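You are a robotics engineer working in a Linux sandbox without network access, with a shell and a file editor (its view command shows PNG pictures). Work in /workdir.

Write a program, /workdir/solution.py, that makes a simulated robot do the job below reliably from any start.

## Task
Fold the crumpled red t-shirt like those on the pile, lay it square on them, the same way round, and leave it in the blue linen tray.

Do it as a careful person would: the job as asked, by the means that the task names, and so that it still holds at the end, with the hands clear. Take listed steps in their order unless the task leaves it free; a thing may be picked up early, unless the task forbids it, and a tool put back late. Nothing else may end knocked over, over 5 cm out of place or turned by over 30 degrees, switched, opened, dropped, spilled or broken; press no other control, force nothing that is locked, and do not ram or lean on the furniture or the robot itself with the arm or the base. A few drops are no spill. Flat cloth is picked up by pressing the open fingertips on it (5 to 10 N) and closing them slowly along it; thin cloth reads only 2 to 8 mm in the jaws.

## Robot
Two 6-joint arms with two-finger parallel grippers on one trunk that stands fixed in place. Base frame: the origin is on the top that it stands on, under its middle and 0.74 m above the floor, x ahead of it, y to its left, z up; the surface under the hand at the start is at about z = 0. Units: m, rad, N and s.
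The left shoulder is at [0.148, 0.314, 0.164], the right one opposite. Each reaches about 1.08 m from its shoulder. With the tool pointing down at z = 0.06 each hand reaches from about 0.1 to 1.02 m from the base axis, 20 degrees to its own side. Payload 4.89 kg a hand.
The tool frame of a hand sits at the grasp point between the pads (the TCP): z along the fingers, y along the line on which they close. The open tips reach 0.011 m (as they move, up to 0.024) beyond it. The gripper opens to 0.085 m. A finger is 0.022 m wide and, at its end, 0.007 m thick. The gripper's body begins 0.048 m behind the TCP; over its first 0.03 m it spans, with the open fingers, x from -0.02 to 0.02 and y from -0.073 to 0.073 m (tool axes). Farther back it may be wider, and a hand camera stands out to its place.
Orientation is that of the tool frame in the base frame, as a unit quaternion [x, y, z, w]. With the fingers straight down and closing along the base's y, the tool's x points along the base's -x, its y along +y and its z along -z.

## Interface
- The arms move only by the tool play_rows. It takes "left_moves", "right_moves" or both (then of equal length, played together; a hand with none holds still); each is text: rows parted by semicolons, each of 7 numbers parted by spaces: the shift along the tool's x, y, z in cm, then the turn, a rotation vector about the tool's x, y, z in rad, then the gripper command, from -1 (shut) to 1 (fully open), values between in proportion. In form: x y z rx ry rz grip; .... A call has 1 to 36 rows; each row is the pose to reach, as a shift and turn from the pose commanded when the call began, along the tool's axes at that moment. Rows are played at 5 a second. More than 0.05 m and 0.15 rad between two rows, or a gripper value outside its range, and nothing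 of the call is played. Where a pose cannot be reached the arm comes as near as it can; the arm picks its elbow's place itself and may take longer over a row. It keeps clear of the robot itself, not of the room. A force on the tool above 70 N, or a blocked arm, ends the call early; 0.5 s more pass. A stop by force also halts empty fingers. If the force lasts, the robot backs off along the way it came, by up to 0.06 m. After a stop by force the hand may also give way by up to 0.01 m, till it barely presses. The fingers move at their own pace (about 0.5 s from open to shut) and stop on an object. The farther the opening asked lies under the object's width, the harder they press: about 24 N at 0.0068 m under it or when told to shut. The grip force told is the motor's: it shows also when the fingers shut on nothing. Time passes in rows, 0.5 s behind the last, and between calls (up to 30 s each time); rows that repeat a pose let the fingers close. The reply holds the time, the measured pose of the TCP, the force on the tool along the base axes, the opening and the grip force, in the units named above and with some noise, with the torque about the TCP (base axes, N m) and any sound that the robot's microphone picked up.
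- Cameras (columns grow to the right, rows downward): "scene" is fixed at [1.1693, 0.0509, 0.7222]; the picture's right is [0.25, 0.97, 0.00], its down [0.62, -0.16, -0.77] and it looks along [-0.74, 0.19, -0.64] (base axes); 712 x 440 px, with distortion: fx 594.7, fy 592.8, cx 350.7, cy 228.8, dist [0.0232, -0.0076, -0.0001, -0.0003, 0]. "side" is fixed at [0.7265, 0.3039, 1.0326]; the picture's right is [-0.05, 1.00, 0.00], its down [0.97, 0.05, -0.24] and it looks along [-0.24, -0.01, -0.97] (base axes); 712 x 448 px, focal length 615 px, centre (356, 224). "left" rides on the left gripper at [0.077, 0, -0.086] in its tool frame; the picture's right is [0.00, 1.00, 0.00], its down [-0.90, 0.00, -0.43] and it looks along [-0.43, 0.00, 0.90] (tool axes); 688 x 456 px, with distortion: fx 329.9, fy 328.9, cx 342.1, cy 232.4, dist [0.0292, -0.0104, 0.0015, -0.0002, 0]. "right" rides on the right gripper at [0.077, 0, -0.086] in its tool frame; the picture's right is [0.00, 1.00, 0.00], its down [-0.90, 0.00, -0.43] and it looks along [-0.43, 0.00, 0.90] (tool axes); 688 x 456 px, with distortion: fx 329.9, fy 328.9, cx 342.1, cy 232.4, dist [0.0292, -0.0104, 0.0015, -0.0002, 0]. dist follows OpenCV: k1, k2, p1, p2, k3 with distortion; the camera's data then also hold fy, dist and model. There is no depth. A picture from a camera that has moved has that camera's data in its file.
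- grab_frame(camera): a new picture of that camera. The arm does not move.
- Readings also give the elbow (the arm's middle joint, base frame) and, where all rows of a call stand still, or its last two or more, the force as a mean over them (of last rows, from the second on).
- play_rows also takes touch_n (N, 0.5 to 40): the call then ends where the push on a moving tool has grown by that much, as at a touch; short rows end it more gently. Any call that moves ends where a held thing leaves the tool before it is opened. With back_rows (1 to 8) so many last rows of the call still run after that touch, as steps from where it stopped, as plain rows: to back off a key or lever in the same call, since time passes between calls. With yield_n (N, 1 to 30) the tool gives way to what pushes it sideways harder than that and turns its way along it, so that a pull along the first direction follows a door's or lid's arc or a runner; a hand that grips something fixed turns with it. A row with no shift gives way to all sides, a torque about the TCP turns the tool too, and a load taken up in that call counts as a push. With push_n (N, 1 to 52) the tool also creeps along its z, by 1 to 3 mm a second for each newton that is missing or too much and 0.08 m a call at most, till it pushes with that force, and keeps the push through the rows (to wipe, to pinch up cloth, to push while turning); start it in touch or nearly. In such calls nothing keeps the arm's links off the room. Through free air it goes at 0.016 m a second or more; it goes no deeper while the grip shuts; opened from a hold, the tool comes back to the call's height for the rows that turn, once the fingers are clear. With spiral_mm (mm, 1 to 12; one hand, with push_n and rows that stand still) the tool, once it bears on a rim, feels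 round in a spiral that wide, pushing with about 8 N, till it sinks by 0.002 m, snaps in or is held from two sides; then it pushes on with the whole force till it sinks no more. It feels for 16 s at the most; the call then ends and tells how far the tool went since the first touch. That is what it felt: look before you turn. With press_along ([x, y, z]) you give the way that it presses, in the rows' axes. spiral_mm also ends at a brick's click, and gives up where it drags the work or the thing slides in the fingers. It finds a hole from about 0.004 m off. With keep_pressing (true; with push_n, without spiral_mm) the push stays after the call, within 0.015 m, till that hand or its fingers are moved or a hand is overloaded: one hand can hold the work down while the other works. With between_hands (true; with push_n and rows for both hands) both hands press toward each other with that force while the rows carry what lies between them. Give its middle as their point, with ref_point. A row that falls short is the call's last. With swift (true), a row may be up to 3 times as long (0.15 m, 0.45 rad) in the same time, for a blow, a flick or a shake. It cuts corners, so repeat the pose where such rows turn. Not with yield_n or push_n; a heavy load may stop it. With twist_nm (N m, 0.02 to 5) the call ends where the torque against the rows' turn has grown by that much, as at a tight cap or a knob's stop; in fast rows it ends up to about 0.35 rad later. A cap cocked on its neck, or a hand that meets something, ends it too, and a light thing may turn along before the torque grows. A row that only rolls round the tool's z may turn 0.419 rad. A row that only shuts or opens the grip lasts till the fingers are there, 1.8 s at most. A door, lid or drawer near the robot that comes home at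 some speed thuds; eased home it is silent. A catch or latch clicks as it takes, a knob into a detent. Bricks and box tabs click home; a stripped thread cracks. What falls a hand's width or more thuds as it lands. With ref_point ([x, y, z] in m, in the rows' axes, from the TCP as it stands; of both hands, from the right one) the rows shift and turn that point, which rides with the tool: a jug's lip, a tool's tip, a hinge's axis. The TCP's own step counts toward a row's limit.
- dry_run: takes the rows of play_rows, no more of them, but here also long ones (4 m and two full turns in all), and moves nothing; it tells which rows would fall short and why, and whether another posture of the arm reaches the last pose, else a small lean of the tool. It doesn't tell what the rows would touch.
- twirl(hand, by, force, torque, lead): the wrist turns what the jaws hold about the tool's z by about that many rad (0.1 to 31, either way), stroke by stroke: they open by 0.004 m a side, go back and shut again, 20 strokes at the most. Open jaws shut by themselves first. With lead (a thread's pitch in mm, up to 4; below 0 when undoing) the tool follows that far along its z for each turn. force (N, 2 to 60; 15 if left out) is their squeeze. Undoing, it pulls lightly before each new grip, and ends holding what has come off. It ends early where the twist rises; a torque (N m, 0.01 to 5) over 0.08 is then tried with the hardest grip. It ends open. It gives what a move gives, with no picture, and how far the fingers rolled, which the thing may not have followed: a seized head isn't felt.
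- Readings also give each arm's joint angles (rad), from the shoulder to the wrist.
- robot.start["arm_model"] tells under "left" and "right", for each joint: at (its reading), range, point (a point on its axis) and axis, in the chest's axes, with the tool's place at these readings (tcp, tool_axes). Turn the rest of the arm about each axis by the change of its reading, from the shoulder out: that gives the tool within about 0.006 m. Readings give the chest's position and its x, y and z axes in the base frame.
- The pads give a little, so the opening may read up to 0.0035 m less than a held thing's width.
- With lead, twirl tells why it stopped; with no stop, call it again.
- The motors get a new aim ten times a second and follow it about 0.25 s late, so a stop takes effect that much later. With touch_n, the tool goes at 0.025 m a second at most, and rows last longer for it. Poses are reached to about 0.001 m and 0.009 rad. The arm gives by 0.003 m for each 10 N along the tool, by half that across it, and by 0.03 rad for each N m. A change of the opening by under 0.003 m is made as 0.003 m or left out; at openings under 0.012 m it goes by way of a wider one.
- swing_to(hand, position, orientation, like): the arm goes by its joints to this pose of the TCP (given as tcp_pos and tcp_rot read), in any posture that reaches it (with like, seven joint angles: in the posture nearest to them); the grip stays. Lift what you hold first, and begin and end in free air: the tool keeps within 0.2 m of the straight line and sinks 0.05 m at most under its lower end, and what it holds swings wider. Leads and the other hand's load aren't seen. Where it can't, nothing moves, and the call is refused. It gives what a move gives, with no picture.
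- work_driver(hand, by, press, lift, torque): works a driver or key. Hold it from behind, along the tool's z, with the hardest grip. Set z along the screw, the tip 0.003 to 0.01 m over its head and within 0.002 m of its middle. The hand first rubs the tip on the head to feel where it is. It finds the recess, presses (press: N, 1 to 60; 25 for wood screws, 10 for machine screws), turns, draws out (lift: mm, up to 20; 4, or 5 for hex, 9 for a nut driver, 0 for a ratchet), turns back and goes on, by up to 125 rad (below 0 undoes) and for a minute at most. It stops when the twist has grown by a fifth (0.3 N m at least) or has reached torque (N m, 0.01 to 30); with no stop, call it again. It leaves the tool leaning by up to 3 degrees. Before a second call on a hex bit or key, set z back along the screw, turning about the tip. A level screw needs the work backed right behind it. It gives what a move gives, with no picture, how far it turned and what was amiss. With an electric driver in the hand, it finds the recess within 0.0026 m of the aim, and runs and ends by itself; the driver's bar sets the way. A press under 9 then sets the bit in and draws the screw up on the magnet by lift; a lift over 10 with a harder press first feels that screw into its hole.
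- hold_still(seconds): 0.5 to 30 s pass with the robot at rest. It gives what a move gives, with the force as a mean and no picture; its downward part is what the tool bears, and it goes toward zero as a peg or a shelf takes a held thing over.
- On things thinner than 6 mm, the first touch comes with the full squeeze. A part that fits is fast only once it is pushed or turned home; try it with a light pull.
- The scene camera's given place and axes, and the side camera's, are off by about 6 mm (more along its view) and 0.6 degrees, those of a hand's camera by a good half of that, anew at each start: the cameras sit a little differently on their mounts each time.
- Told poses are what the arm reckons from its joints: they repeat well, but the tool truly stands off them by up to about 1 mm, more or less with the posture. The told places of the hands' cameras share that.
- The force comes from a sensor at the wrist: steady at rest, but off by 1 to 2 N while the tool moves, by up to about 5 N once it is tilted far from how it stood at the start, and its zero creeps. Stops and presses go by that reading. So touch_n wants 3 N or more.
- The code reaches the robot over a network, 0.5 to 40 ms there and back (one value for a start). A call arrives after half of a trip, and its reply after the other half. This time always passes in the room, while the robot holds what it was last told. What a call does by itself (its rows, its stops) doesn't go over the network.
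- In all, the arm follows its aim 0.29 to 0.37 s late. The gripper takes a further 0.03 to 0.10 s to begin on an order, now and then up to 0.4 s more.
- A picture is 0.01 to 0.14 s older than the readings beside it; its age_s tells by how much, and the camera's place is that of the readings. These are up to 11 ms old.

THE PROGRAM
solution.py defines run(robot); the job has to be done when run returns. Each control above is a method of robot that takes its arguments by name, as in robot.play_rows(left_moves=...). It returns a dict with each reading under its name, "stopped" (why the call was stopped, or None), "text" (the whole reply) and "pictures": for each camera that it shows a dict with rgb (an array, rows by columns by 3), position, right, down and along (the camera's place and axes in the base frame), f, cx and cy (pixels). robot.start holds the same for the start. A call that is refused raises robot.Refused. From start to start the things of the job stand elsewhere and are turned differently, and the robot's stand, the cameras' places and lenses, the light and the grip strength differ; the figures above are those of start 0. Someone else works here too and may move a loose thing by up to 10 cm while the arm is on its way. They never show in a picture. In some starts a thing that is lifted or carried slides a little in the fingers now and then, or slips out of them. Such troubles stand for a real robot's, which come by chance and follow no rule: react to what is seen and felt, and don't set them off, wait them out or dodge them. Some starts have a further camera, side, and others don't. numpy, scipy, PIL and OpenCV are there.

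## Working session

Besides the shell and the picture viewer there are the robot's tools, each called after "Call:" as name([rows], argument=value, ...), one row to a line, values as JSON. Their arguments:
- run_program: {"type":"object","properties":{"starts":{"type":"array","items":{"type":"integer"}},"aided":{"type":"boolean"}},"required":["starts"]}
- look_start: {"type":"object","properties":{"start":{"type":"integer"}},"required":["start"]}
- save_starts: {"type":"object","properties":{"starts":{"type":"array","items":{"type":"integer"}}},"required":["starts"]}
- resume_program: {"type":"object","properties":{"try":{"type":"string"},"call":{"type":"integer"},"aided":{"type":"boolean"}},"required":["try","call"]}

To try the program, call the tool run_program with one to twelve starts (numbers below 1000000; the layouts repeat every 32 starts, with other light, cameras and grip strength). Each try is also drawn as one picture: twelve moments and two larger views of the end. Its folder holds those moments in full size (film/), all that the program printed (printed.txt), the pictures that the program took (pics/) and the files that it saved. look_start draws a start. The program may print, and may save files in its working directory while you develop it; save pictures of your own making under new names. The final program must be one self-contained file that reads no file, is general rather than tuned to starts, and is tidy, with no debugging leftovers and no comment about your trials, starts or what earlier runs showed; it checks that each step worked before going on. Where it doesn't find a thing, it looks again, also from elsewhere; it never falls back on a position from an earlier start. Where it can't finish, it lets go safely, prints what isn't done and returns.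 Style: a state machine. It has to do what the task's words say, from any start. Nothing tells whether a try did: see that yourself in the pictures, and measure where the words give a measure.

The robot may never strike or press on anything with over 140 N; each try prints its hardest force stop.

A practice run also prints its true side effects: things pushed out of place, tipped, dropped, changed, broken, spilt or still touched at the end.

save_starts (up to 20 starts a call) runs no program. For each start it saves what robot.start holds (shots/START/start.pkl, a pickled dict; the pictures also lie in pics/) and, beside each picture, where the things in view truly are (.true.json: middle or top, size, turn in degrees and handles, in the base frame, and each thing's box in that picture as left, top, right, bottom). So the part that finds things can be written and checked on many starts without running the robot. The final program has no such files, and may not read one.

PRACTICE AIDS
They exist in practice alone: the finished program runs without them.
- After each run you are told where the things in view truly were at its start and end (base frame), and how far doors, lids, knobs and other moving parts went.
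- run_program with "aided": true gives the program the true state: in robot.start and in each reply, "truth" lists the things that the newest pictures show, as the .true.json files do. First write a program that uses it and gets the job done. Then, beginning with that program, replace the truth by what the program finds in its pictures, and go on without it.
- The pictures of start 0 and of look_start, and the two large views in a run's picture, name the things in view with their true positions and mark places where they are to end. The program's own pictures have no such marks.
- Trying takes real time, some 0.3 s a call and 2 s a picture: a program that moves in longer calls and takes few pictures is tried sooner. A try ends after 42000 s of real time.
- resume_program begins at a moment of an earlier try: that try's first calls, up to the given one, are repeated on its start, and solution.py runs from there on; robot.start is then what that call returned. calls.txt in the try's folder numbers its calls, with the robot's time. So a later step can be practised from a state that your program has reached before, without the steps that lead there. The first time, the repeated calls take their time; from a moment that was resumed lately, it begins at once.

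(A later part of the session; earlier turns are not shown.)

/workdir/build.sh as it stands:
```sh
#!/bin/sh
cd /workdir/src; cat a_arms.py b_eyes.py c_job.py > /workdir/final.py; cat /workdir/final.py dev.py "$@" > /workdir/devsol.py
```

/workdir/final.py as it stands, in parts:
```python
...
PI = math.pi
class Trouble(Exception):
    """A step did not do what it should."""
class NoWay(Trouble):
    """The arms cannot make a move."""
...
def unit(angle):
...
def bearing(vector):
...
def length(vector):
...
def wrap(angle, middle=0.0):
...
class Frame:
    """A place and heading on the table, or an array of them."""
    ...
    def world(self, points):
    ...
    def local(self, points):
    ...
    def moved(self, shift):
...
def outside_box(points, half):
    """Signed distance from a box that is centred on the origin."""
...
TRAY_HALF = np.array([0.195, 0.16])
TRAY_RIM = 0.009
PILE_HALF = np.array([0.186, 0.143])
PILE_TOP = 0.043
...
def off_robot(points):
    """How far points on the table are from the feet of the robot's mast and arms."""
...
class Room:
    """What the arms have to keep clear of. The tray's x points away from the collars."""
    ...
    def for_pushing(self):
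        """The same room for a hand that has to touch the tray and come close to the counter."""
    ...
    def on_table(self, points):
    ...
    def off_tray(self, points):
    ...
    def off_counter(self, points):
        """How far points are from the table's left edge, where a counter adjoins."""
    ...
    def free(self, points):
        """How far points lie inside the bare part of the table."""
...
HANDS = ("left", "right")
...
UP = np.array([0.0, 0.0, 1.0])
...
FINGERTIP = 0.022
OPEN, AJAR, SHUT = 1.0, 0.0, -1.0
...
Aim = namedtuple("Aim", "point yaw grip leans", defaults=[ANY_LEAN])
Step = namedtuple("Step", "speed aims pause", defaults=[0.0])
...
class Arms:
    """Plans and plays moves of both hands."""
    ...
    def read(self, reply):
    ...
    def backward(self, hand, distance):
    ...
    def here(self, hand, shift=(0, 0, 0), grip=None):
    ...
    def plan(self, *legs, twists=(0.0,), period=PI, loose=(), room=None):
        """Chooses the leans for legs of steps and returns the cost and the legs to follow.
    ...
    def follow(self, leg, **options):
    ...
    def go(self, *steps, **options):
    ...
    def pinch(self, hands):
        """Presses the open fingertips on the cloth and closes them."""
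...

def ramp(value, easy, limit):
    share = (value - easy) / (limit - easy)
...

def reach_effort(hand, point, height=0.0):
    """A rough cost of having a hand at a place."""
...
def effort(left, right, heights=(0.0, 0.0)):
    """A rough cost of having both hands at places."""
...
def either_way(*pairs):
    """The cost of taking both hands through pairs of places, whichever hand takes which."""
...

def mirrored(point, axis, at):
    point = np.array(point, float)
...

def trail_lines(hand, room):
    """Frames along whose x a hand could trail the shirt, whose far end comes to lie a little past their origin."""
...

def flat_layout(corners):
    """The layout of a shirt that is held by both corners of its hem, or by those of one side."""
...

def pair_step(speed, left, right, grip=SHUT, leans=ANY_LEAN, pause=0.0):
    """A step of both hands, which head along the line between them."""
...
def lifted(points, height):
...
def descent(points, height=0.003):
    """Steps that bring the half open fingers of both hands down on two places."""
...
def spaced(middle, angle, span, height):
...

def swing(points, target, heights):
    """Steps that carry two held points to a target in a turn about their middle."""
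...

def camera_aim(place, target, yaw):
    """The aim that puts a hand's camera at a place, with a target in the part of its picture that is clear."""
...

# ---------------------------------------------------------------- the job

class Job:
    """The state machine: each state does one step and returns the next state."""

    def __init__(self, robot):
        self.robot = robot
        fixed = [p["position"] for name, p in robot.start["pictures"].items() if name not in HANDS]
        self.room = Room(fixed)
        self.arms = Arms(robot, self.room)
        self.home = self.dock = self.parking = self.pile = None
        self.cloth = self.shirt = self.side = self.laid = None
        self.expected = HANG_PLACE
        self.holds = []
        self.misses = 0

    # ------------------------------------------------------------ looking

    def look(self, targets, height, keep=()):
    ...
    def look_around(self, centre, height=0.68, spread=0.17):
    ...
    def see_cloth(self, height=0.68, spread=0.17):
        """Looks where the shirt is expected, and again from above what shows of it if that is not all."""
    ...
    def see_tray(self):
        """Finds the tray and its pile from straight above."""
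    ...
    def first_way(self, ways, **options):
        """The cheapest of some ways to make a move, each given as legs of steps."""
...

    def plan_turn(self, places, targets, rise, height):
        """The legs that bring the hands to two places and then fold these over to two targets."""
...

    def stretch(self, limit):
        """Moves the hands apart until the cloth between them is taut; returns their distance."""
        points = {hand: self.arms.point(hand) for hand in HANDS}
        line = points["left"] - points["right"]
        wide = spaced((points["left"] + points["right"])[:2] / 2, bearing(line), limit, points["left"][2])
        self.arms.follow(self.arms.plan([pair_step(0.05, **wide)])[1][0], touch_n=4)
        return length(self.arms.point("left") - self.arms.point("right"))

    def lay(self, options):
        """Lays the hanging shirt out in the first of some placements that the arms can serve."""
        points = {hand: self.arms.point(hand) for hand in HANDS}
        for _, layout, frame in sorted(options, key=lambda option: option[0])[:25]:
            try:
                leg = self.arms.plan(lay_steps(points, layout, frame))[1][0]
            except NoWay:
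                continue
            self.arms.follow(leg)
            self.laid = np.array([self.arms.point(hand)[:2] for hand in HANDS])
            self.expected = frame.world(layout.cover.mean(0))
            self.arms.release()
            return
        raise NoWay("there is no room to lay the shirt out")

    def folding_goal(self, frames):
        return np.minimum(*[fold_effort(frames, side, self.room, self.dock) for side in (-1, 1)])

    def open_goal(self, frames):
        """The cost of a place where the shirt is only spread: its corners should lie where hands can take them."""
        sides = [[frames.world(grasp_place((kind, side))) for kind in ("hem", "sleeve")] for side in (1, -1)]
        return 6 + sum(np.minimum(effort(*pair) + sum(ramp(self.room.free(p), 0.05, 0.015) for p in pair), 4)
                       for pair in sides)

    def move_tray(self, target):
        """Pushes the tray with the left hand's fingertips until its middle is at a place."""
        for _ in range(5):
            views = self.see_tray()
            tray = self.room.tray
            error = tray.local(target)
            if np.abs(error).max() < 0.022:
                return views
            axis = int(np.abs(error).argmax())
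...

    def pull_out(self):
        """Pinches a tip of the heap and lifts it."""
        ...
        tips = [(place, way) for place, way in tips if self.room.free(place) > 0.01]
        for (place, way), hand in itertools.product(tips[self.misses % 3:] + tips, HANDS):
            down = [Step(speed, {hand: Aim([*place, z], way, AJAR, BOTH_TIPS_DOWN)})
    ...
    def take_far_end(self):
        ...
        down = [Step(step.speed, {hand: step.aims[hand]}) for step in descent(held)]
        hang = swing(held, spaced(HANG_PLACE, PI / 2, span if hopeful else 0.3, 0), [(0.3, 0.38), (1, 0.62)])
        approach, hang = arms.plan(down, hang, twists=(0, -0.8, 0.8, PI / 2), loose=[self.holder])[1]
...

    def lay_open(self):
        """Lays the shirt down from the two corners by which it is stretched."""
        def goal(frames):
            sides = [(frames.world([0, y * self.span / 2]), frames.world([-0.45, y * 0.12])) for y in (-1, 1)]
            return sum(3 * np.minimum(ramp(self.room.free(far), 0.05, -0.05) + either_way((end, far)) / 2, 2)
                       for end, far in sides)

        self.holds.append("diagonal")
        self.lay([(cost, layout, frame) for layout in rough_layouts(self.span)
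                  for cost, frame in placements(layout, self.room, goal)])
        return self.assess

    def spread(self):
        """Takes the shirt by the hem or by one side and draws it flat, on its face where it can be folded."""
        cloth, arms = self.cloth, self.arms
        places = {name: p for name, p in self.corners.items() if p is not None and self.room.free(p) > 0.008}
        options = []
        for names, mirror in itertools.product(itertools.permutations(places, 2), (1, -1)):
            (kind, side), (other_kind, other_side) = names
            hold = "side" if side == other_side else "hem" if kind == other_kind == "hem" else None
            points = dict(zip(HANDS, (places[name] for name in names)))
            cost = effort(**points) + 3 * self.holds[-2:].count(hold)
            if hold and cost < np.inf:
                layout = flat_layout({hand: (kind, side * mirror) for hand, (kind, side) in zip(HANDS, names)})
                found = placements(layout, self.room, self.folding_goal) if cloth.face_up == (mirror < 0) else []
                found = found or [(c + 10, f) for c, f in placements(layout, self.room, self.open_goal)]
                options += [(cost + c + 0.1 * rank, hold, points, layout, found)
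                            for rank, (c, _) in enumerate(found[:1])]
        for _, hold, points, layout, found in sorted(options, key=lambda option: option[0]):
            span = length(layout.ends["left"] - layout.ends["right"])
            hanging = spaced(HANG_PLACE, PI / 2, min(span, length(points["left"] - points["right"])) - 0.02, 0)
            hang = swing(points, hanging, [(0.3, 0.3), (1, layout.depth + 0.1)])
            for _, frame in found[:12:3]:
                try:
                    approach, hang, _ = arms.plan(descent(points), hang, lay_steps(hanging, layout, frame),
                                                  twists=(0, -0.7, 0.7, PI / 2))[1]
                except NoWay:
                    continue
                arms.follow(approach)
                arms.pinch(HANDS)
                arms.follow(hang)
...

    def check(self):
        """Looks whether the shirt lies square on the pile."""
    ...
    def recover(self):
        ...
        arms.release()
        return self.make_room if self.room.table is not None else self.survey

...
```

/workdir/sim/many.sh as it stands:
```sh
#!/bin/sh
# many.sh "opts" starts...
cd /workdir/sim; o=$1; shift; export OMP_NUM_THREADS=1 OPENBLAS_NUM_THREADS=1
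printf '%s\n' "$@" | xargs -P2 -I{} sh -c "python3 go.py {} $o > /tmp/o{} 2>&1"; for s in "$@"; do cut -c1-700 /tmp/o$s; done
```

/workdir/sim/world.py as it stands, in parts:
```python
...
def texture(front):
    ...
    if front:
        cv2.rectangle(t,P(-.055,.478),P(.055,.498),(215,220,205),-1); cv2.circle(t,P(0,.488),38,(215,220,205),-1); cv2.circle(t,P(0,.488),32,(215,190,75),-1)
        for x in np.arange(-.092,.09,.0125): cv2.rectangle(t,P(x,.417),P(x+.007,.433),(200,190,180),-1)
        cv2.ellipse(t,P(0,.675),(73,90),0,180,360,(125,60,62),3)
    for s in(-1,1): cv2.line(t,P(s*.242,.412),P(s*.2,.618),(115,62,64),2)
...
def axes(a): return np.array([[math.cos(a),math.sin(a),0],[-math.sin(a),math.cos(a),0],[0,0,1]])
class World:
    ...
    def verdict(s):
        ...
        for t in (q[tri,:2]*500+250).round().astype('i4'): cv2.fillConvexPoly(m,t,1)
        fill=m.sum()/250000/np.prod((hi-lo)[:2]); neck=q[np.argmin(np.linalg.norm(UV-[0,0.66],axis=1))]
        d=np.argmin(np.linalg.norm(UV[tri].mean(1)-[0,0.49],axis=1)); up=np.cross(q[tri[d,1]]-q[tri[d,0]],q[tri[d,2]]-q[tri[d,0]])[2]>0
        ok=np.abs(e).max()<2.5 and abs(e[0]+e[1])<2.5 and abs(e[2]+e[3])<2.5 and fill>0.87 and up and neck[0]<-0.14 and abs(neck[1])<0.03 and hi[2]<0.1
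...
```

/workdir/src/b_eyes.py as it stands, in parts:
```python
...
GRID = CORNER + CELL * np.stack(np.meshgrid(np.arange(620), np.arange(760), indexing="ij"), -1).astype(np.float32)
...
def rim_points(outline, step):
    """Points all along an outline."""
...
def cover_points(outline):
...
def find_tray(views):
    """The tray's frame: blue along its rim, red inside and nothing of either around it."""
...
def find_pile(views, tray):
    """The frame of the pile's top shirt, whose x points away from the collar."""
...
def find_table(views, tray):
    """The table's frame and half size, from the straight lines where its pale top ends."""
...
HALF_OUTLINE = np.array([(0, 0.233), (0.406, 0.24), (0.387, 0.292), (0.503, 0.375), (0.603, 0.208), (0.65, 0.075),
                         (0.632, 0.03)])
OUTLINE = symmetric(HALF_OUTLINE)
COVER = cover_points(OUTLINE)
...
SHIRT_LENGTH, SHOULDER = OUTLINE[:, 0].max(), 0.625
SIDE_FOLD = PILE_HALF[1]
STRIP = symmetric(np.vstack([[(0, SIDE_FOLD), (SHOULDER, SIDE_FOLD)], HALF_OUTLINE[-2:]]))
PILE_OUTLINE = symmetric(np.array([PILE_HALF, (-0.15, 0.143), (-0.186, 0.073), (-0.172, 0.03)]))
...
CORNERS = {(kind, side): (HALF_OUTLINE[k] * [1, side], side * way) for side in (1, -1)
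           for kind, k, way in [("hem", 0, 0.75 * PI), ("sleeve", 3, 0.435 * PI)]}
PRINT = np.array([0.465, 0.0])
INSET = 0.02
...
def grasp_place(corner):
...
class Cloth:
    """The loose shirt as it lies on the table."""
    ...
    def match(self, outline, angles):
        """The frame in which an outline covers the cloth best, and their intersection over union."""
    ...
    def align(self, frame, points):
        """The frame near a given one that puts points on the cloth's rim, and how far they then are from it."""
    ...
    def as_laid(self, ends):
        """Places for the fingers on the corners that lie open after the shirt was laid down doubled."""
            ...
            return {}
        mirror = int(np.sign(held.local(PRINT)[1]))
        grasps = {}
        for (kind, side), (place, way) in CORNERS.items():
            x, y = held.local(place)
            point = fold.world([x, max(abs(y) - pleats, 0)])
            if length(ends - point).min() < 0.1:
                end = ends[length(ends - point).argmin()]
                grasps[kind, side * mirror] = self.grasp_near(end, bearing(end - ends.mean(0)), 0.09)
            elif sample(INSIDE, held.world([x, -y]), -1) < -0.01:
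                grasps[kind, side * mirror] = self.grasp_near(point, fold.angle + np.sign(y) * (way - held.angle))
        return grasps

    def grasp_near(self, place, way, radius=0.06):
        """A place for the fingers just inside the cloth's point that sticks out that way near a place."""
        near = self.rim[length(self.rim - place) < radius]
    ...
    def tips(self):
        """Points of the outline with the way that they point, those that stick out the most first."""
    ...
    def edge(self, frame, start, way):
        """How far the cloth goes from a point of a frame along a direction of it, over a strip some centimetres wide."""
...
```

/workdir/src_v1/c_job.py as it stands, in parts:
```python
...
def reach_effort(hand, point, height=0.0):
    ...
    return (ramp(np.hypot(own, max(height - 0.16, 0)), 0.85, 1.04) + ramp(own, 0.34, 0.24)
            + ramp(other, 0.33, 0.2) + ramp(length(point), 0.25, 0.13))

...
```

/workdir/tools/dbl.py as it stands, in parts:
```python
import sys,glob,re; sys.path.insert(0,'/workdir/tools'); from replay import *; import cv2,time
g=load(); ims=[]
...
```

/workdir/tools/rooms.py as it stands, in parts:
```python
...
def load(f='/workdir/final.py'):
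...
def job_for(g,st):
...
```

View /workdir/view/o.jpg

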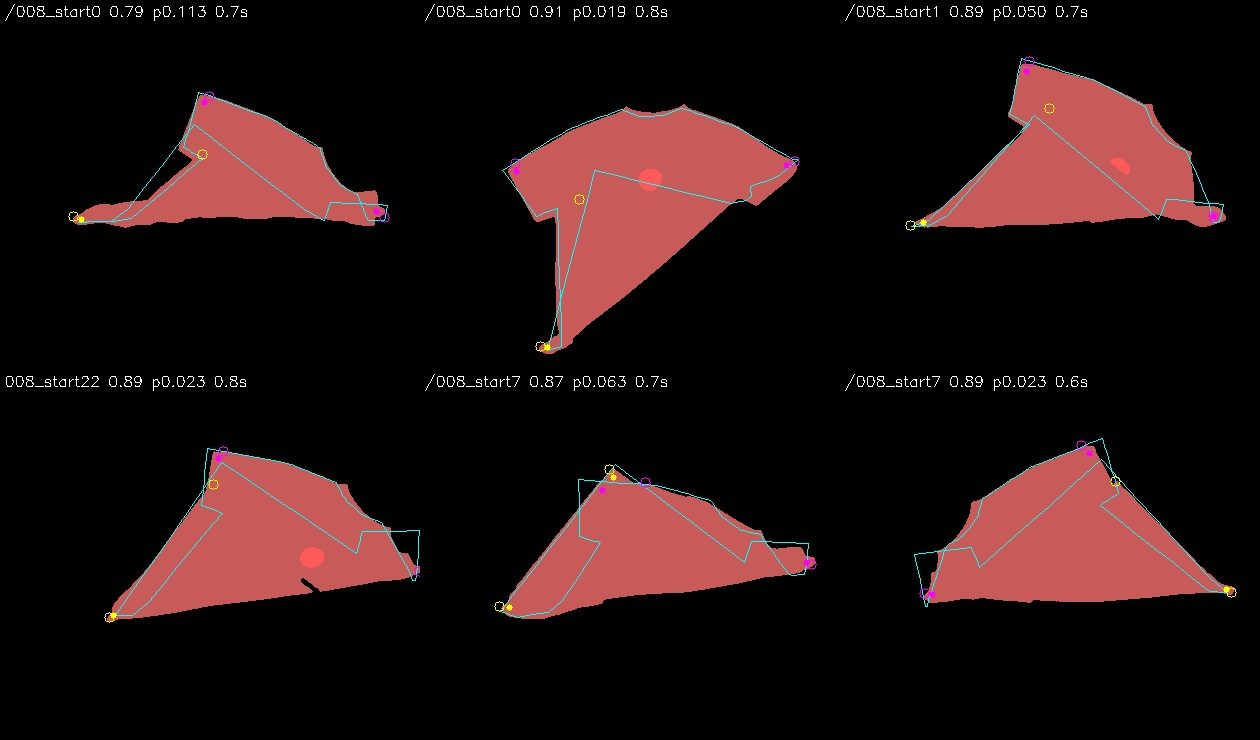

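```bash
cd /workdir && python3 - <<'E'
p='src/b_eyes.py'; s=open(p).read()
a=s.index('        mirror = int(np.sign(held.local(PRINT)[1]))'); b=s.index('    def grasp_near')
s=s[:a]+'''        mirror = int(np.sign(held.local(PRINT)[1]))
        apex = max(CORNERS, key=lambda corner: abs(held.local(CORNERS[corner][0])[1]))
        grasps = {}
        for (kind, side), (place, way) in CORNERS.items():
            x, y = held.local(place)
            point = fold.world([x, max(abs(y) - pleats, 0)])
            if (kind, side) == apex:
                grasps[kind, side * mirror] = self.grasp_near(point, fold.angle + np.sign(y) * (way - held.angle))
            elif length(ends - point).min() < 0.1:
                end = ends[length(ends - point).argmin()]
                grasps[kind, side * mirror] = self.grasp_near(end, bearing(end - ends.mean(0)), 0.09)
        return grasps

'''+s[b:]
open(p,'w').write(s)

old=open('src/c_job.py').read()
def part(a,b): return old[old.index(a):old.index(b)]
new='''

# ---------------------------------------------------------------- where and how to lay the shirt

DIAGONAL = 0.7
COLLAR_PART = 0.375
HOVER = 0.1
FAST, CARRY, DRAPE, SLOW = 0.55, 0.33, 0.24, 0.15
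HANG_PLACE = np.array([0.48, 0.0])
CAMERA = np.array([0.077, 0, -0.086 - FINGERTIP])
PLACES = Frame(*(lambda x, y, angle: (np.c_[x.ravel(), y.ravel()], angle.ravel()))(
    *np.meshgrid(np.arange(0.1, 0.85, 0.02), np.arange(-0.45, 0.55, 0.02), np.arange(-24, 24) * PI / 24)))

# The ways of the hands as they let the shirt down: speed, distance back from the last place, height.
TUCK_PATH = [(CARRY, 0, 0.53), (DRAPE, 0.13, 0.4), (DRAPE, 0.387, 0.22), (DRAPE, 0.25, 0.21), (DRAPE, 0.12, 0.075),
             (SLOW, 0.03, 0.03), (0.1, 0, 0.015)]
PILE_PATH = [(CARRY, 0.365, 0.385), (SLOW, 0.33, 0.325), (DRAPE, 0.135, 0.165), (DRAPE, 0.06, 0.06), (0.1, 0, 0.025)]
SWEEP = 0.035

# How a held shirt comes to lie: the hands' speed and places at each stage, the way that they draw it,
# the points that it then covers, and how far the opened fingers stroke on.
Layout = namedtuple("Layout", "stages way cover sweep")
# A layout put somewhere, the places at which the hands take the shirt for it, and a name for that hold.
Option = namedtuple("Option", "cost layout frame points hold", defaults=[None, None])


'''+part('def ramp(','def mirrored(')+'''def drawn_flat(ends, way, depth, cover):
    """The layout of a shirt that hangs by two points and is drawn over the table until they are at their ends."""
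    leads = {hand: end @ unit(way) - min(e @ unit(way) for e in ends.values()) for hand, end in ends.items()}
    path = [(CARRY, depth + 0.05, depth + 0.04, PI / 2), (CARRY, 0.88 * depth, 0.66 * depth, 1.0),
            (0.38, 0.42 * depth, 0.29 * depth, 0.5), (0.3, 0.06, 0.035, 0.1), (SLOW, 0, 0.01, 0)]
    return Layout([(speed, {hand: np.array([*(ends[hand] + (leads[hand] * (math.cos(slope) - 1) - back) * unit(way)),
                                            height + leads[hand] * math.sin(slope)]) for hand in HANDS})
                   for speed, back, height, slope in path], way, cover, 0.0)


def draped(ends, way, path, cover, ground=0.0):
    """The layout of a shirt that hangs by a crease and is let down along a path."""
    return Layout([(speed, {hand: np.array([*(ends[hand] - back * unit(way)), ground + height]) for hand in HANDS})
                   for speed, back, height in path], way, cover, SWEEP)


def rough_layouts(span):
    """The layouts of a shirt that is held by any two points."""
    depth = np.interp(span, [0.5, 0.72], [0.62, 0.47])
    cover = cover_points(np.array([[0, span / 2], [0, -span / 2], [-depth, -0.17], [-depth, 0.17]]))
    return [drawn_flat({"left": np.array([0, y]), "right": np.array([0, -y])}, 0.0, depth, cover)
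            for y in (span / 2, -span / 2)]


def flat_layout(corners):
    """The layout of a shirt that is held by both corners of its hem, or by those of one side."""
    (_, side), (_, other) = corners.values()
    way, depth = (side * PI / 2, 0.56) if side == other else (PI, 0.63)
    return drawn_flat({hand: grasp_place(corner) for hand, corner in corners.items()}, way, depth, COVER)


def crease_places(side):
    """Where a flat shirt is pinched on the line along which one side goes under."""
    return np.array([[INSET, side * SIDE_FOLD], [SHOULDER - INSET, side * SIDE_FOLD]])


def tuck_layout(hands, side, span):
    """The layout of a shirt that is held at the hem and at a shoulder, and comes to lie with both sides under."""
    ends = np.array([[INSET, side * (SIDE_FOLD - 0.024)], [INSET + span + 0.008, side * (SIDE_FOLD - 0.024)]])
    return draped(dict(zip(hands, ends)), side * PI / 2, TUCK_PATH, cover_points(STRIP))


def waist_places():
    """Where the strip is pinched on the line along which its hem goes under."""
    x, y = SHIRT_LENGTH - COLLAR_PART, SIDE_FOLD - INSET
    return {"left": np.array([x, -y]), "right": np.array([x, y])}


def pile_layout(span):
    """The layout, in the pile's frame, of the strip that is held at its waist."""
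    ends = np.array([[PILE_HALF[0] - 0.023, span / 2 + 0.004]]) * [[1, 1], [1, -1]]
    return draped(dict(zip(HANDS, ends)), 0.0, PILE_PATH, cover_points(PILE_OUTLINE), PILE_TOP)


def stage_effort(points, frames):
    return effort(*(frames.world(points[hand]) for hand in HANDS), [points[hand][2] for hand in HANDS])


def placements(layout, room, goal):
    """Options of frames in which the shirt could be laid out, the best first."""
    def kept(frames, cost):
        return Frame(frames.origin[cost < np.inf], frames.angle[cost < np.inf]), cost[cost < np.inf]

    way, across = unit(layout.way), unit(layout.way + PI / 2)
    last = layout.stages[-1][1]
    farthest = min((points for _, points in layout.stages), key=lambda points: points["left"][:2] @ way)
    frames = PLACES.moved(-layout.cover.mean(0))
    frames, cost = kept(frames, stage_effort(last, frames))
    for end in last.values():
        cost += ramp(room.free(frames.world(end)), 0.06, 0.02)
        cost += ramp(room.off_tray(frames.world(end[:2] - 0.1 * way)), 0.06, 0.02)
    frames, cost = kept(frames, cost + stage_effort(farthest, frames))
    spread = (layout.cover - farthest["left"][:2]) @ across
    curtain = frames.world(farthest["left"][:2] + np.linspace(spread.min(), spread.max(), 9)[:, None, None] * across)
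    cost += 3 * ramp(off_robot(curtain).min(0), 0.16, 0.06) + ramp(room.off_counter(curtain).min(0), 0.15, 0.05)
    frames, cost = kept(frames, cost)
    points = frames.world(layout.cover[:, None])
    off = (room.on_table(points) < 0).mean(0)
    cost += 3 * ramp(off, 0, 0.3) + 5 * off
    cost += 3 * ramp(room.off_tray(points).min(0), 0.04, -0.03) + 3 * ramp(off_robot(points).min(0), 0.05, 0)
    frames, cost = kept(frames, cost)
    cost += goal(frames)
    return [Option(cost[k], layout, Frame(frames.origin[k], frames.angle[k]))
            for k in np.argsort(cost)[:36:3] if cost[k] < np.inf]


'''+part('def trail_lines(','def flat_layout(')+part('def pair_step(','def swing(')+'''def carry_steps(points, middle, target, clearance):
    """Steps that lift two held points above the middle of the cloth and swing them round to above a target."""
    (start, line), (end, final) = (((p["left"] + p["right"])[:2] / 2, (p["left"] - p["right"])[:2])
                                   for p in (points, target))
    first, last = wrap(bearing(line), PI / 2), wrap(bearing(final), PI / 2)
    route = [(start + 0.4 * (middle - start), first, 0.3)]
    route += [(middle + share * (end - middle), first + share * (last - first), 1) for share in np.linspace(0, 1, 4)]
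    steps = []
    for centre, angle, rise in route:
        ends = spaced(centre, angle, length(line) + rise * (length(final) - length(line)), 0)
        for hand in HANDS:
            ends[hand][2] = (1 - rise) * points[hand][2] + rise * (target[hand][2] + clearance)
        steps.append(pair_step(CARRY, **ends))
    return steps


def lay_legs(points, middle, layout, frame):
    """Legs that take the held shirt out, let it down and let go of it."""
    stages = [(speed, {hand: np.array([*frame.world(p), p[2]]) for hand, p in ends.items()})
              for speed, ends in layout.stages]
    steps = [pair_step(speed, **ends) for speed, ends in stages]
    way = np.array([*unit(frame.angle + layout.way), 0])
    let_go = [pair_step(speed, **{hand: end + ahead * way + rise * UP for hand, end in stages[-1][1].items()},
                        grip=AJAR, pause=pause)
              for speed, ahead, rise, pause in [(SLOW, 0, 0, 0.35), (0.1, layout.sweep, 0, 0),
                                                (CARRY, layout.sweep, 0.11, 0)]]
    carry = carry_steps(points, middle, stages[0][1], 0.05 if layout.stages[-1][1]["left"][2] < PILE_TOP else 0.03)
    return carry + [steps[0]._replace(speed=0.12, pause=0.2)], steps[1:], let_go


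def push_ways(tray, axis, distance, gap):
    """Ways to set the open fingertips beside the tray and push it along one of its axes.

    On its left the hand leans over the tray, as the counter overhangs there.
    """
    way = np.eye(2)[axis] * np.sign(distance)
    lean, slant, aside = (0.35, 0.24, 0.02) if way[1] < 0 else (-0.12, -0.1, 0)
    side = Frame(tray.world([aside, 0] - way * (TRAY_HALF[axis] + 0.011)), tray.angle + bearing(way))
    low = 0.002 + 0.011 * abs(math.sin(lean))

    def at(speed, ahead, height, turn):
        place = side.world([ahead + slant * height - 0.011 * math.sin(lean), 0])
        aim = Aim([*place, height - 0.011], side.angle + turn, OPEN, np.array([[-lean * math.cos(turn), 0]]))
        return Step(speed, {"left": aim})

    end = abs(distance)
    return [([at(FAST, -0.008, 0.19, turn), at(0.25, -gap, 0.055, turn)], [at(0.1, -gap, low, turn)],
             [at(0.1, end, low, turn), at(0.1, end - 0.02, low + 0.004, turn), at(0.3, end - 0.03, 0.19, turn)])
            for turn in (0, PI)]


'''+part('def camera_aim(','# ---------------------------------------------------------------- the job')+'''# ---------------------------------------------------------------- the job

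class Job:
    """The state machine: each state does one step and returns the next state."""

    def __init__(self, robot):
        self.robot = robot
        fixed = [p["position"] for name, p in robot.start["pictures"].items() if name not in HANDS]
        self.room = Room(fixed)
        self.arms = Arms(robot, self.room)
        self.home = self.pile = None
        self.cloth = self.shirt = self.laid = self.waist = None
        self.holder = self.line = self.span = None
        self.expected = HANG_PLACE
        self.corners, self.holds = {}, []
        self.trailings = self.misses = 0

'''+part('    # ------------------------------------------------------------ looking','    def plan_turn(')+'''    def stretch(self, limit):
        """Moves the hands apart until the cloth between them is taut; returns their distance."""
        points = {hand: self.arms.point(hand) for hand in HANDS}
        line = points["left"] - points["right"]
        wide = spaced((points["left"] + points["right"])[:2] / 2, bearing(line), limit, points["left"][2])
        self.arms.follow(self.arms.plan([pair_step(0.05, **wide)])[1][0], touch_n=4)
        return length(self.arms.point("left") - self.arms.point("right"))

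    def lay(self, options, middle, twists=(0.0,)):
        """Takes the shirt, unless it is held, and lays it out by the cheapest option that the arms can serve."""
        arms = self.arms
        for option in sorted(options, key=lambda option: option.cost)[:16]:
            points = lifted(option.points, 0.003) if option.points else {hand: arms.point(hand) for hand in HANDS}
            legs = [descent(points)] * bool(option.points) + [*lay_legs(points, middle, option.layout, option.frame)]
            try:
                *approach, carry, let_down, let_go = arms.plan(*legs, twists=twists)[1]
            except NoWay:
                continue
            if approach:
                arms.follow(approach[0])
                arms.pinch(HANDS)
            arms.follow(carry)
            arms.follow(let_down)
            self.shirt, self.expected = option.frame, option.frame.world(option.layout.cover.mean(0))
            self.laid = np.array([arms.point(hand)[:2] for hand in HANDS])
            self.holds.append(option.hold)
            arms.holding.clear()
            arms.follow(let_go)
            return True
        return False

    def move_tray(self, target):
        """Pushes the tray with the left hand's fingertips until its middle is at a place."""
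        gap = 0.014
        for _ in range(6):
            views = self.see_tray()
            tray = self.room.tray
            error = tray.local(target)
            if np.abs(error).max() < 0.022:
                return views
            axis = int(np.abs(error).argmax())
            approach, sink, push = self.first_way(push_ways(tray, axis, error[axis], gap), period=2 * PI,
                                                  room=self.room.for_pushing())
            self.arms.follow(approach)
            if self.arms.follow(sink, touch_n=6):
                gap += 0.006 if self.arms.point("left")[2] < TRAY_RIM else -0.006
                self.arms.go(Step(SLOW, {"left": self.arms.here("left", self.arms.backward("left", 0.12))}),
                             room=self.room.for_pushing())
                continue
            self.arms.follow(push)
            self.room.tray = tray.moved(np.eye(2)[axis] * error[axis])
        raise Trouble("the tray does not go where it is pushed")

    # ------------------------------------------------------------ what makes a place good for the next step

    def open_goal(self, frames):
        """A shirt that is only spread should have the corners of a side where the hands can take them."""
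        sides = [[frames.world(grasp_place((kind, side))) for kind in ("hem", "sleeve")] for side in (1, -1)]
        return 10 + sum(np.minimum(either_way(pair) + sum(ramp(self.room.free(p), 0.05, 0.015) for p in pair), 4)
                        for pair in sides)

    def tuck_goal(self, frames, sides):
        """A flat shirt should have one of some sides on the bare table, where the hands can take it."""
        costs = []
        for side in sides:
            places = [frames.world(place) for place in crease_places(side)]
            cost = either_way(places) + sum(2 * ramp(self.room.free(place), 0.07, 0.02) for place in places)
            rim = frames.world((HALF_OUTLINE * [1, side])[:, None])
            costs.append(cost + np.minimum(ramp(self.room.free(rim), 0.02, -0.05), 1).sum(0))
        return np.min(costs, 0)

    def docks(self, strips):
        """Places right of its own to which the tray could be pushed, and the cost of each beside some strips."""
        docks = [self.home.moved([0, -shift]) for shift in np.arange(0, 0.33, 0.03)]
        far_end = pile_layout(2 * (SIDE_FOLD - INSET)).stages[-1][1]
        rim = np.array([strips.world(point) for point in rim_points(STRIP, 0.1)])
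        return docks, np.array([8 * sum(reach_effort(hand, dock.world(far_end[hand])) for hand in HANDS) + 0.05 * k
                                + 0.5 * (k > 0) + 3 * ramp(outside_box(dock.local(rim), TRAY_HALF).min(0), 0.07, 0.01)
                                for k, dock in enumerate(docks)])

    def strip_goal(self, frames):
        """A strip should lie on the table beside the docked tray, with its waist where the hands can take it."""
        cost = effort(**{hand: frames.world(place) for hand, place in waist_places().items()})
        cost += 3 * ramp(self.room.on_table(frames.world(STRIP[:, None])).min(0), 0.03, -0.12)
        return cost + self.docks(frames)[1].min(0)

    # ------------------------------------------------------------ states

    def survey(self):
        """Finds the table, the tray and the pile."""
        views = self.look_around(np.array([0.45, 0.05]), 0.72, 0.24)
        try:
            self.room.tray = find_tray(views)[0]
        except Trouble:
            views += self.look_around(np.array([0.3, 0.3])) + self.look_around(np.array([0.6, -0.2]))
            self.room.tray = find_tray(views)[0]
        above = self.see_tray()
        self.pile = find_pile(above, self.room.tray)
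        self.room.tray = self.home = Frame(self.room.tray.origin, wrap(2 * self.room.tray.angle, 2 * self.pile.angle) / 2)
        self.room.table, self.room.table_half = find_table(views + above, self.home)
        try:
            self.cloth = Cloth(views + above, self.room)
        except Trouble:
            return self.assess
        self.expected = self.cloth.centre
        return self.pull_out if self.cloth.area < 0.12 else self.assess

    def assess(self):
        """Looks how the shirt lies and chooses what to do with it."""
        cloth = self.see_cloth()
        laid, self.laid = self.laid, None
        self.shirt, likeness = cloth.match(OUTLINE, np.arange(12) * PI / 6) if cloth.area > 0.2 else (None, 0)
        if likeness > (0.8 if laid is None or self.holds[-1] == "diagonal" else 0.7):
            self.corners = {name: cloth.grasp_near(self.shirt.world(place), self.shirt.angle + way, 0.12)
                            for name, (place, way) in CORNERS.items()}
            return self.tuck if cloth.face_up else self.spread
        self.corners = cloth.as_laid(laid) if laid is not None else {}
        return self.spread if len(self.corners) > 1 else self.pull_out

'''+part('    def pull_out(','    def lay_open(').replace("itertools.product(tips[self.misses % 3:] + tips, HANDS)","itertools.product(tips[self.misses % 3:] + tips, HANDS[::-1])").replace(
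"hang = swing(held, spaced(HANG_PLACE, PI / 2, span if hopeful else 0.3, 0), [(0.3, 0.38), (1, 0.62)])",
"hang = carry_steps(held, HANG_PLACE, spaced(HANG_PLACE, PI / 2, span if hopeful else 0.3, 0.62), 0)")+'''    def lay_open(self):
        """Lays the shirt down from the two corners by which it is stretched."""
        def goal(frames):
            sides = [(frames.world([0, y * self.span / 2]), frames.world([-0.42, y * 0.12])) for y in (-1, 1)]
            return sum(3 * np.minimum(ramp(self.room.free(far), 0.05, -0.05) + either_way((end, far)) / 2, 2)
                       for end, far in sides)

        options = [option._replace(hold="diagonal") for layout in rough_layouts(self.span)
                   for option in placements(layout, self.room, goal)]
        if not self.lay(options, HANG_PLACE):
            raise NoWay("there is no room to lay the shirt out")
        return self.assess

    def spread(self):
        """Takes the shirt by the hem or by one side and draws it flat, face up if that can be done."""
        places = {name: p for name, p in self.corners.items() if p is not None and self.room.free(p) > 0.008}
        options = []
        for names, mirror in itertools.product(itertools.permutations(places, 2), (1, -1)):
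            (kind, side), (other_kind, other_side) = names
            hold = "side" if side == other_side else "hem" if kind == other_kind == "hem" else None
            points = dict(zip(HANDS, (places[name] for name in names)))
            cost = effort(**points) + 3 * self.holds[-2:].count(hold)
            if hold and cost < np.inf:
                layout = flat_layout({hand: (kind, side * mirror) for hand, (kind, side) in zip(HANDS, names)})
                smooth = [-side * mirror] if hold == "side" else [1, -1]
                found = []
                if self.cloth.face_up == (mirror > 0):
                    found = placements(layout, self.room, lambda frames: self.tuck_goal(frames, smooth))
                options += [option._replace(cost=cost + option.cost + 0.3 * rank, points=points, hold=hold)
                            for rank, option in enumerate(found or placements(layout, self.room, self.open_goal))]
        middle = np.clip(self.cloth.centre, HANG_PLACE - [0.06, 0.2], HANG_PLACE + 0.1)
        return self.assess if self.lay(options, middle, (0, -0.7, 0.7, PI / 2)) else self.pull_out

    def tuck(self):
        """Lifts the flat shirt by the crease of one side and lets it down in a zigzag, with both sides under."""
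        cloth, options = self.cloth, []
        for side in (1, -1):
            rim = np.vstack([[(0, 0.03)], HALF_OUTLINE]) * [1, side]
            rim = np.vstack([np.linspace(a, b, 4, endpoint=False) for a, b in zip(rim, rim[1:])])
            shirt, misfit = cloth.align(self.shirt, rim)
            rough = np.nanmean(np.minimum(misfit, 0.03))
            if not rough < 0.009 or length(shirt.local(GRID[cloth.print].mean(0)) - PRINT) > 0.035:
                continue
            y = side * SIDE_FOLD
            ends = [0.1 - cloth.edge(shirt, (0.1, y), (-1, 0)) + INSET, 0.5 + cloth.edge(shirt, (0.5, y), (1, 0)) - INSET]
            places = [shirt.world([x, y]) for x in ends]
            for hands in (HANDS, HANDS[::-1]):
                points = dict(zip(hands, places))
                cost = effort(**points) + 500 * rough
                if cost < np.inf and min(map(self.room.free, places)) > 0.008:
                    options += [option._replace(cost=cost + option.cost + 0.3 * rank, points=points, hold="crease")
                                for rank, option in enumerate(placements(
                                    tuck_layout(hands, side, ends[1] - ends[0]), self.room, self.strip_goal))]
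        return self.measure if self.lay(options, cloth.centre, (0, -0.3, 0.3)) else self.spread

    def measure(self):
        """Checks the strip and finds the ends of its waist."""
        self.laid = None
        cloth = self.see_cloth(0.58, 0.14)
        self.shirt, likeness = cloth.match(STRIP, [self.shirt.angle])
        shirt = self.shirt
        waist = 0.55 + np.mean([cloth.edge(shirt, (0.55, y), (1, 0)) for y in (-0.07, 0.07)]) - COLLAR_PART + 0.005
        edges = np.array([[side * cloth.edge(shirt, (x, 0), (0, side)) for side in (-1, 1)] for x in (waist, 0.42, 0.56)])
        if likeness < 0.85 or not cloth.face_up:
            raise Trouble("the sides are not tucked under neatly")
        self.waist = dict(zip(HANDS, shirt.world([[waist, edges[0, 0] + INSET], [waist, edges[0, 1] - INSET]])))
        return self.fetch_tray

    def fetch_tray(self):
        """Brings the tray to where both hands can reach across it."""
        docks, costs = self.docks(self.shirt)
        self.pile = find_pile(self.move_tray(docks[costs.argmin()].origin), self.room.tray)
        return self.place

    def place(self):
        """Lifts the strip by its waist and lets it down on the pile, collar first, with the hem under."""
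        layout = pile_layout(length(self.waist["left"] - self.waist["right"]))
        if not self.lay([Option(0, layout, self.pile, self.waist, "waist")], self.cloth.centre, (0, -0.3, 0.3)):
            raise NoWay("the arms cannot take the strip to the pile")
        return self.check

'''+old[old.index('    def check('):].replace("self.make_room if self.room.table","self.assess if self.room.table")
open('src/c_job.py','w').write(new)
E
./build.sh; python3 -m pyflakes final.py 2>&1 | head; sed -n 1,60p sim/world.py | cut -c1-240 | grep -n "HALF\|0.49\|0.66\|0.488\|texture" 
```

```text
python3.13: No module named pyflakes
9:def texture(front):
17:TEX=[texture(0),texture(1)]
```

```bash
cd /workdir && sed -i 's/^HALF=.*/HALF=[(0.233,0),(0.24,0.406),(0.292,0.387),(0.375,0.503),(0.208,0.603),(0.075,0.65),(0.03,0.632)]/' sim/cloth.py && sed -i 's/\.478)/.455)/; s/\.498)/.475)/; s/P(0,\.488)/P(0,.465)/g; s/P(x,\.417)/P(x,.394)/; s/P(x+.007,\.433)/P(x+.007,.41)/; s/P(0,\.675)/P(0,.65)/; s/\[0,0\.66\]/[0,0.632]/; s/\[0,0\.49\]/[0,0.465]/' sim/world.py && rm sim/heaps/* && time sim/many.sh "states=18" 0 7; grep -v "play\|edge from" sim/out/0/log.txt | cut -c1-200
```

```text
0 46s t=116 (np.False_, 'tray 0.000 edges(near far right left) [ -5.3 -15.6  55.3 -62.9] fill 0.02 neck [-0.01  -0.609  0.625] up True top 0.724') [(39.3, 'HIT arms -0.006'), (44.5, 'HIT mast right -0.020')]
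   survey pull_out trail take_far_end lay_open assess spread pull_out trail take_far_end lay_open assess spread pull_out trail take_far_end trail take_far_end
7 71s t=139 (np.False_, 'tray 0.000 edges(near far right left) [ -7.8  -0.8  86.8 -72.9] fill 0.00 neck [-0.103 -0.713  0.003] up False top 0.329') []
   survey pull_out trail take_far_end trail take_far_end trail take_far_end lay_open assess spread assess pull_out trail take_far_end trail take_far_end trail
    4s t=  0.0 #0 STATE survey
    5s t=  1.7 #3   tray (0.548,0.479,-2.8) seen 0.92
    7s t=  3.4 #5   tray (0.548,0.480,-2.8) seen 1.00
    7s t=  3.4 #5   pile (0.547,0.480,-2.8)
    8s t=  3.4 #5   table (0.339,0.068,0.6) [0.463, 0.591]
    8s t=  3.4 #5   cloth area 0.055 hidden 0.0000 up False at [0.551, 0.019]
    8s t=  3.4 #5 STATE pull_out
   10s t=  5.1 #8   cloth area 0.061 hidden 0.0000 up False at [0.54, 0.02]
   14s t= 10.4 #11 STATE trail
   17s t= 16.3 #12 STATE take_far_end
   18s t= 18.0 #14   cloth area 0.061 hidden 0.0025 up False at [0.439, -0.168]
   20s t= 28.7 #18 STATE lay_open
   22s t= 36.0 #21 STATE assess
   23s t= 39.3 #24   cloth area 0.194 hidden 0.0000 up False at [0.316, -0.073]
   23s t= 39.3 #24   doubled iou 0.904 pleats 0.040
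   23s t= 39.3 #24   as_laid {('hem', 1): [-0.031, 0.109], ('sleeve', 1): [0.44, 0.197], ('sleeve', -1): [0.386, -0.41]}
   23s t= 39.3 #24 STATE spread
   23s t= 39.3 #24 STATE pull_out
   25s t= 46.2 #27 STATE trail
   27s t= 51.9 #28 STATE take_far_end
   28s t= 53.6 #30   cloth area 0.075 hidden 0.0031 up False at [0.453, -0.179]
   30s t= 64.2 #34 STATE lay_open
   33s t= 71.3 #37 STATE assess
   33s t= 74.2 #40   cloth area 0.182 hidden 0.0000 up True at [0.441, -0.089]
   34s t= 74.2 #40   doubled iou 0.853 pleats 0.012
   34s t= 74.2 #40   as_laid {('sleeve', 1): [0.278, 0.188], ('hem', -1): [0.348, -0.45], ('sleeve', -1): False}
   34s t= 74.2 #40 STATE spread
   34s t= 74.2 #40 STATE pull_out
   35s t= 79.5 #43 STATE trail
   38s t= 85.6 #44 STATE take_far_end
   39s t= 87.3 #46   cloth area 0.039 hidden 0.0027 up False at [0.502, -0.233]
   43s t= 96.5 #50 STATE trail
   45s t=102.0 #51 STATE take_far_end
   45s t=103.7 #53   cloth area 0.091 hidden 0.0022 up True at [0.588, 0.079]
   50s t=115.8 #59 END
real	1m15.180s
user	2m3.322s
sys	0m1.453s
```

```bash
cd /workdir && ls sim/out/0 sim/out/7 | tr '\n' ' '; rm -f view/o.jpg; python3 tools/dm.py 4 330 sim/out/0/d0[3-9]* sim/out/7/d0[5-9]*
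```

```text
sim/out/0: d01_pile.jpg d02_table.jpg d03_pull_out.jpg d04_take_far_end.jpg d05_pull_out.jpg d06_take_far_end.jpg d07_pull_out.jpg d08_take_far_end.jpg d09_take_far_end.jpg film.jpg log.txt s000_survey.pkl s005_pull_out.pkl s011_trail.pkl s012_take_far_end.pkl s018_lay_open.pkl s021_assess.pkl s024_pull_out.pkl s024_spread.pkl s027_trail.pkl s028_take_far_end.pkl s034_lay_open.pkl s037_assess.pkl s040_pull_out.pkl s040_spread.pkl s043_trail.pkl s044_take_far_end.pkl s050_trail.pkl s051_take_far_end.pkl  sim/out/7: d01_pile.jpg d02_table.jpg d03_pull_out.jpg d04_take_far_end.jpg d05_take_far_end.jpg d06_take_far_end.jpg d07_spread.jpg d08_pull_out.jpg d09_take_far_end.jpg d10_take_far_end.jpg film.jpg log.txt s000_survey.pkl s005_pull_out.pkl s011_trail.pkl s012_take_far_end.pkl s020_trail.pkl s021_take_far_end.pkl s027_trail.pkl s028_take_far_end.pkl s034_lay_open.pkl s037_assess.pkl s040_spread.pkl s045_assess.pkl s048_pull_out.pkl s051_trail.pkl s052_take_far_end.pkl s058_trail.pkl s059_take_far_end.pkl s065_trail.pkl 
```

View /workdir/view/o.jpg

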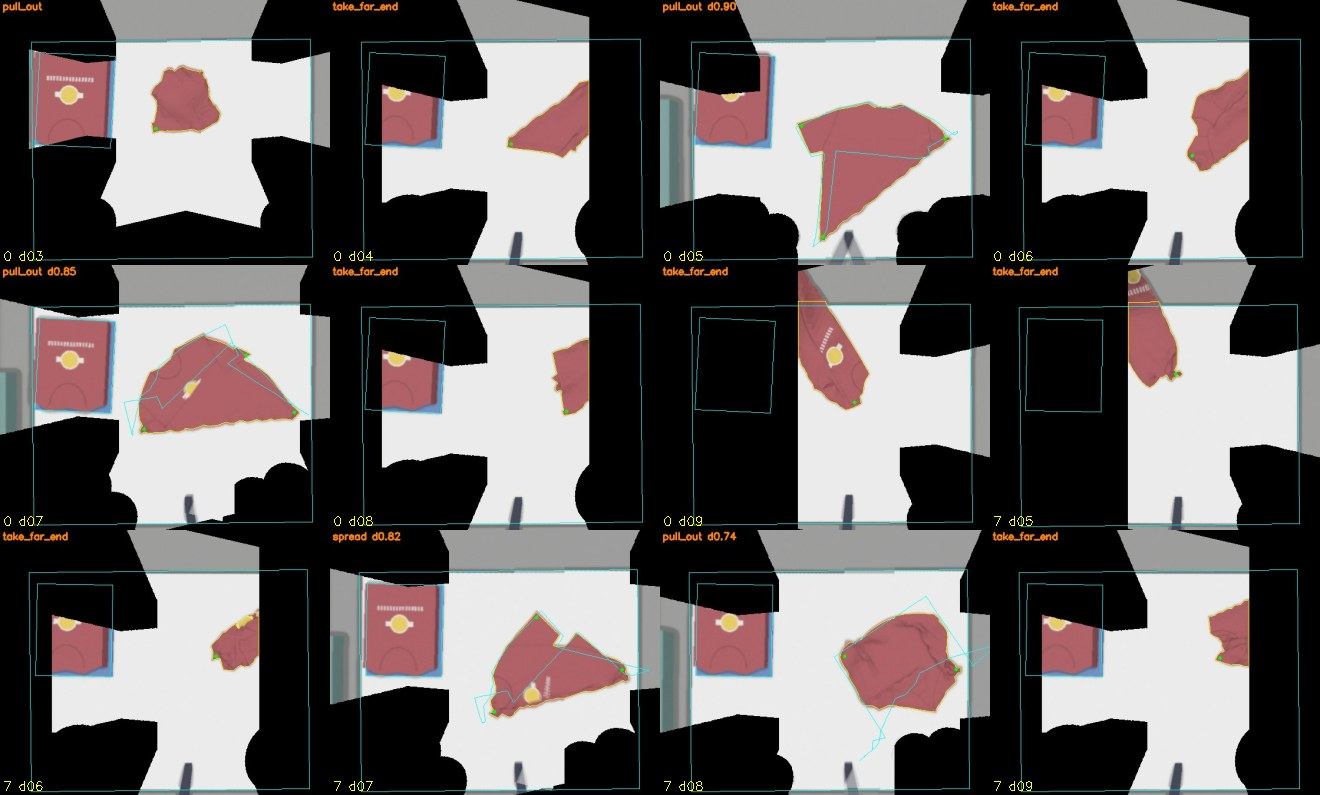

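```bash
cd /workdir && cat > tools/pl.py <<'E'
import sys,time; sys.path.insert(0,'/workdir/tools'); from replay import *; from rooms import *
import json,os
g=load(); ims=[]; G=type('G',(),g)
def put(j,tag,opts,outline,strip=False):
    im=draw(g,j,tag+(f' {opts[0].cost:.1f}' if opts else ' -'))
    if opts:
        o=opts[0]; F=o.frame; cv2.polylines(im,[px(F.world(outline))],True,(0,0,200),2)
        for h,cc in(('left',(0,200,0)),('right',(0,140,255))):
            P=px([F.world(p[h]) for _,p in o.layout.stages]); cv2.polylines(im,[P],False,cc,1); cv2.circle(im,tuple(map(int,P[-1])),3,cc,-1)
        if strip: d,c=j.docks(F); cv2.polylines(im,[px(d[c.argmin()].world(g['box'](g['TRAY_HALF'])))],True,(200,60,0),1)
    ims.append(cv2.resize(im,None,fx=0.72,fy=0.72,interpolation=cv2.INTER_AREA))
for st in map(int,sys.argv[1:]):
    j=job_for(g,st); j.span=0.76; t=time.time()
    put(j,f'{st} diag',sorted([o for L in g['rough_layouts'](0.76) for o in g['placements'](L,j.room,j.diagonal_goal)],key=lambda o:o.cost),np.array([[0,.38],[0,-.38],[-.42,-.12],[-.42,.12]]))
    for nm,c in [('hemR+',{'right':('hem',1),'left':('sleeve',1)}),('hemL-',{'left':('hem',-1),'right':('sleeve',-1)}),('hemL+',{'left':('hem',1),'right':('sleeve',1)}),('hemR-',{'right':('hem',-1),'left':('sleeve',-1)})]:
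        s=c['left'][1]; put(j,nm,g['placements'](g['flat_layout'](c),j.room,lambda f:j.tuck_goal(f,[-s])),g['OUTLINE'])
    for hands,side in [(H[::-1],-1),(H,1)]:
        put(j,f'tuck hem{hands[0][0]} {side}',g['placements'](g['tuck_layout'](hands,side,0.585),j.room,j.strip_goal),g['STRIP'],True)
    print(st,round(time.time()-t,1),end='; ')
show(ims,7)
E
python3 - <<'E'
p='/workdir/src/c_job.py'; s=open(p).read()
a=s.index('        def goal(frames):\n            sides = [(frames.world([0, y * self.span'); b=s.index('        options = [option._replace(hold="diagonal")')
s=s[:a]+s[b:]
s=s.replace("placements(layout, self.room, goal)]","placements(layout, self.room, self.diagonal_goal)]")
s=s.replace('''    def open_goal(self, frames):''','''    def diagonal_goal(self, frames):
        """A doubled shirt should have each end of its fold, and the corner opposite, where the hands can take them."""
        sides = [(frames.world([0, y * self.span / 2]), frames.world([-0.42, y * 0.12])) for y in (-1, 1)]
        return sum(np.minimum(3 * ramp(self.room.free(far), 0.05, -0.05) + 2 * either_way((end, far)), 8)
                   for end, far in sides)

    def open_goal(self, frames):''')
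s=s.replace("ramp(length(point), 0.25, 0.13)","ramp(length(point), 0.3, 0.14)")
open(p,'w').write(s)
E
./build.sh; rm -f view/o.jpg; python3 tools/pl.py 0 1 22 13 4 9
```

```text
0 0.6; 1 0.6; 22 0.6; 13 0.6; 4 0.5; 9 0.5; 
```

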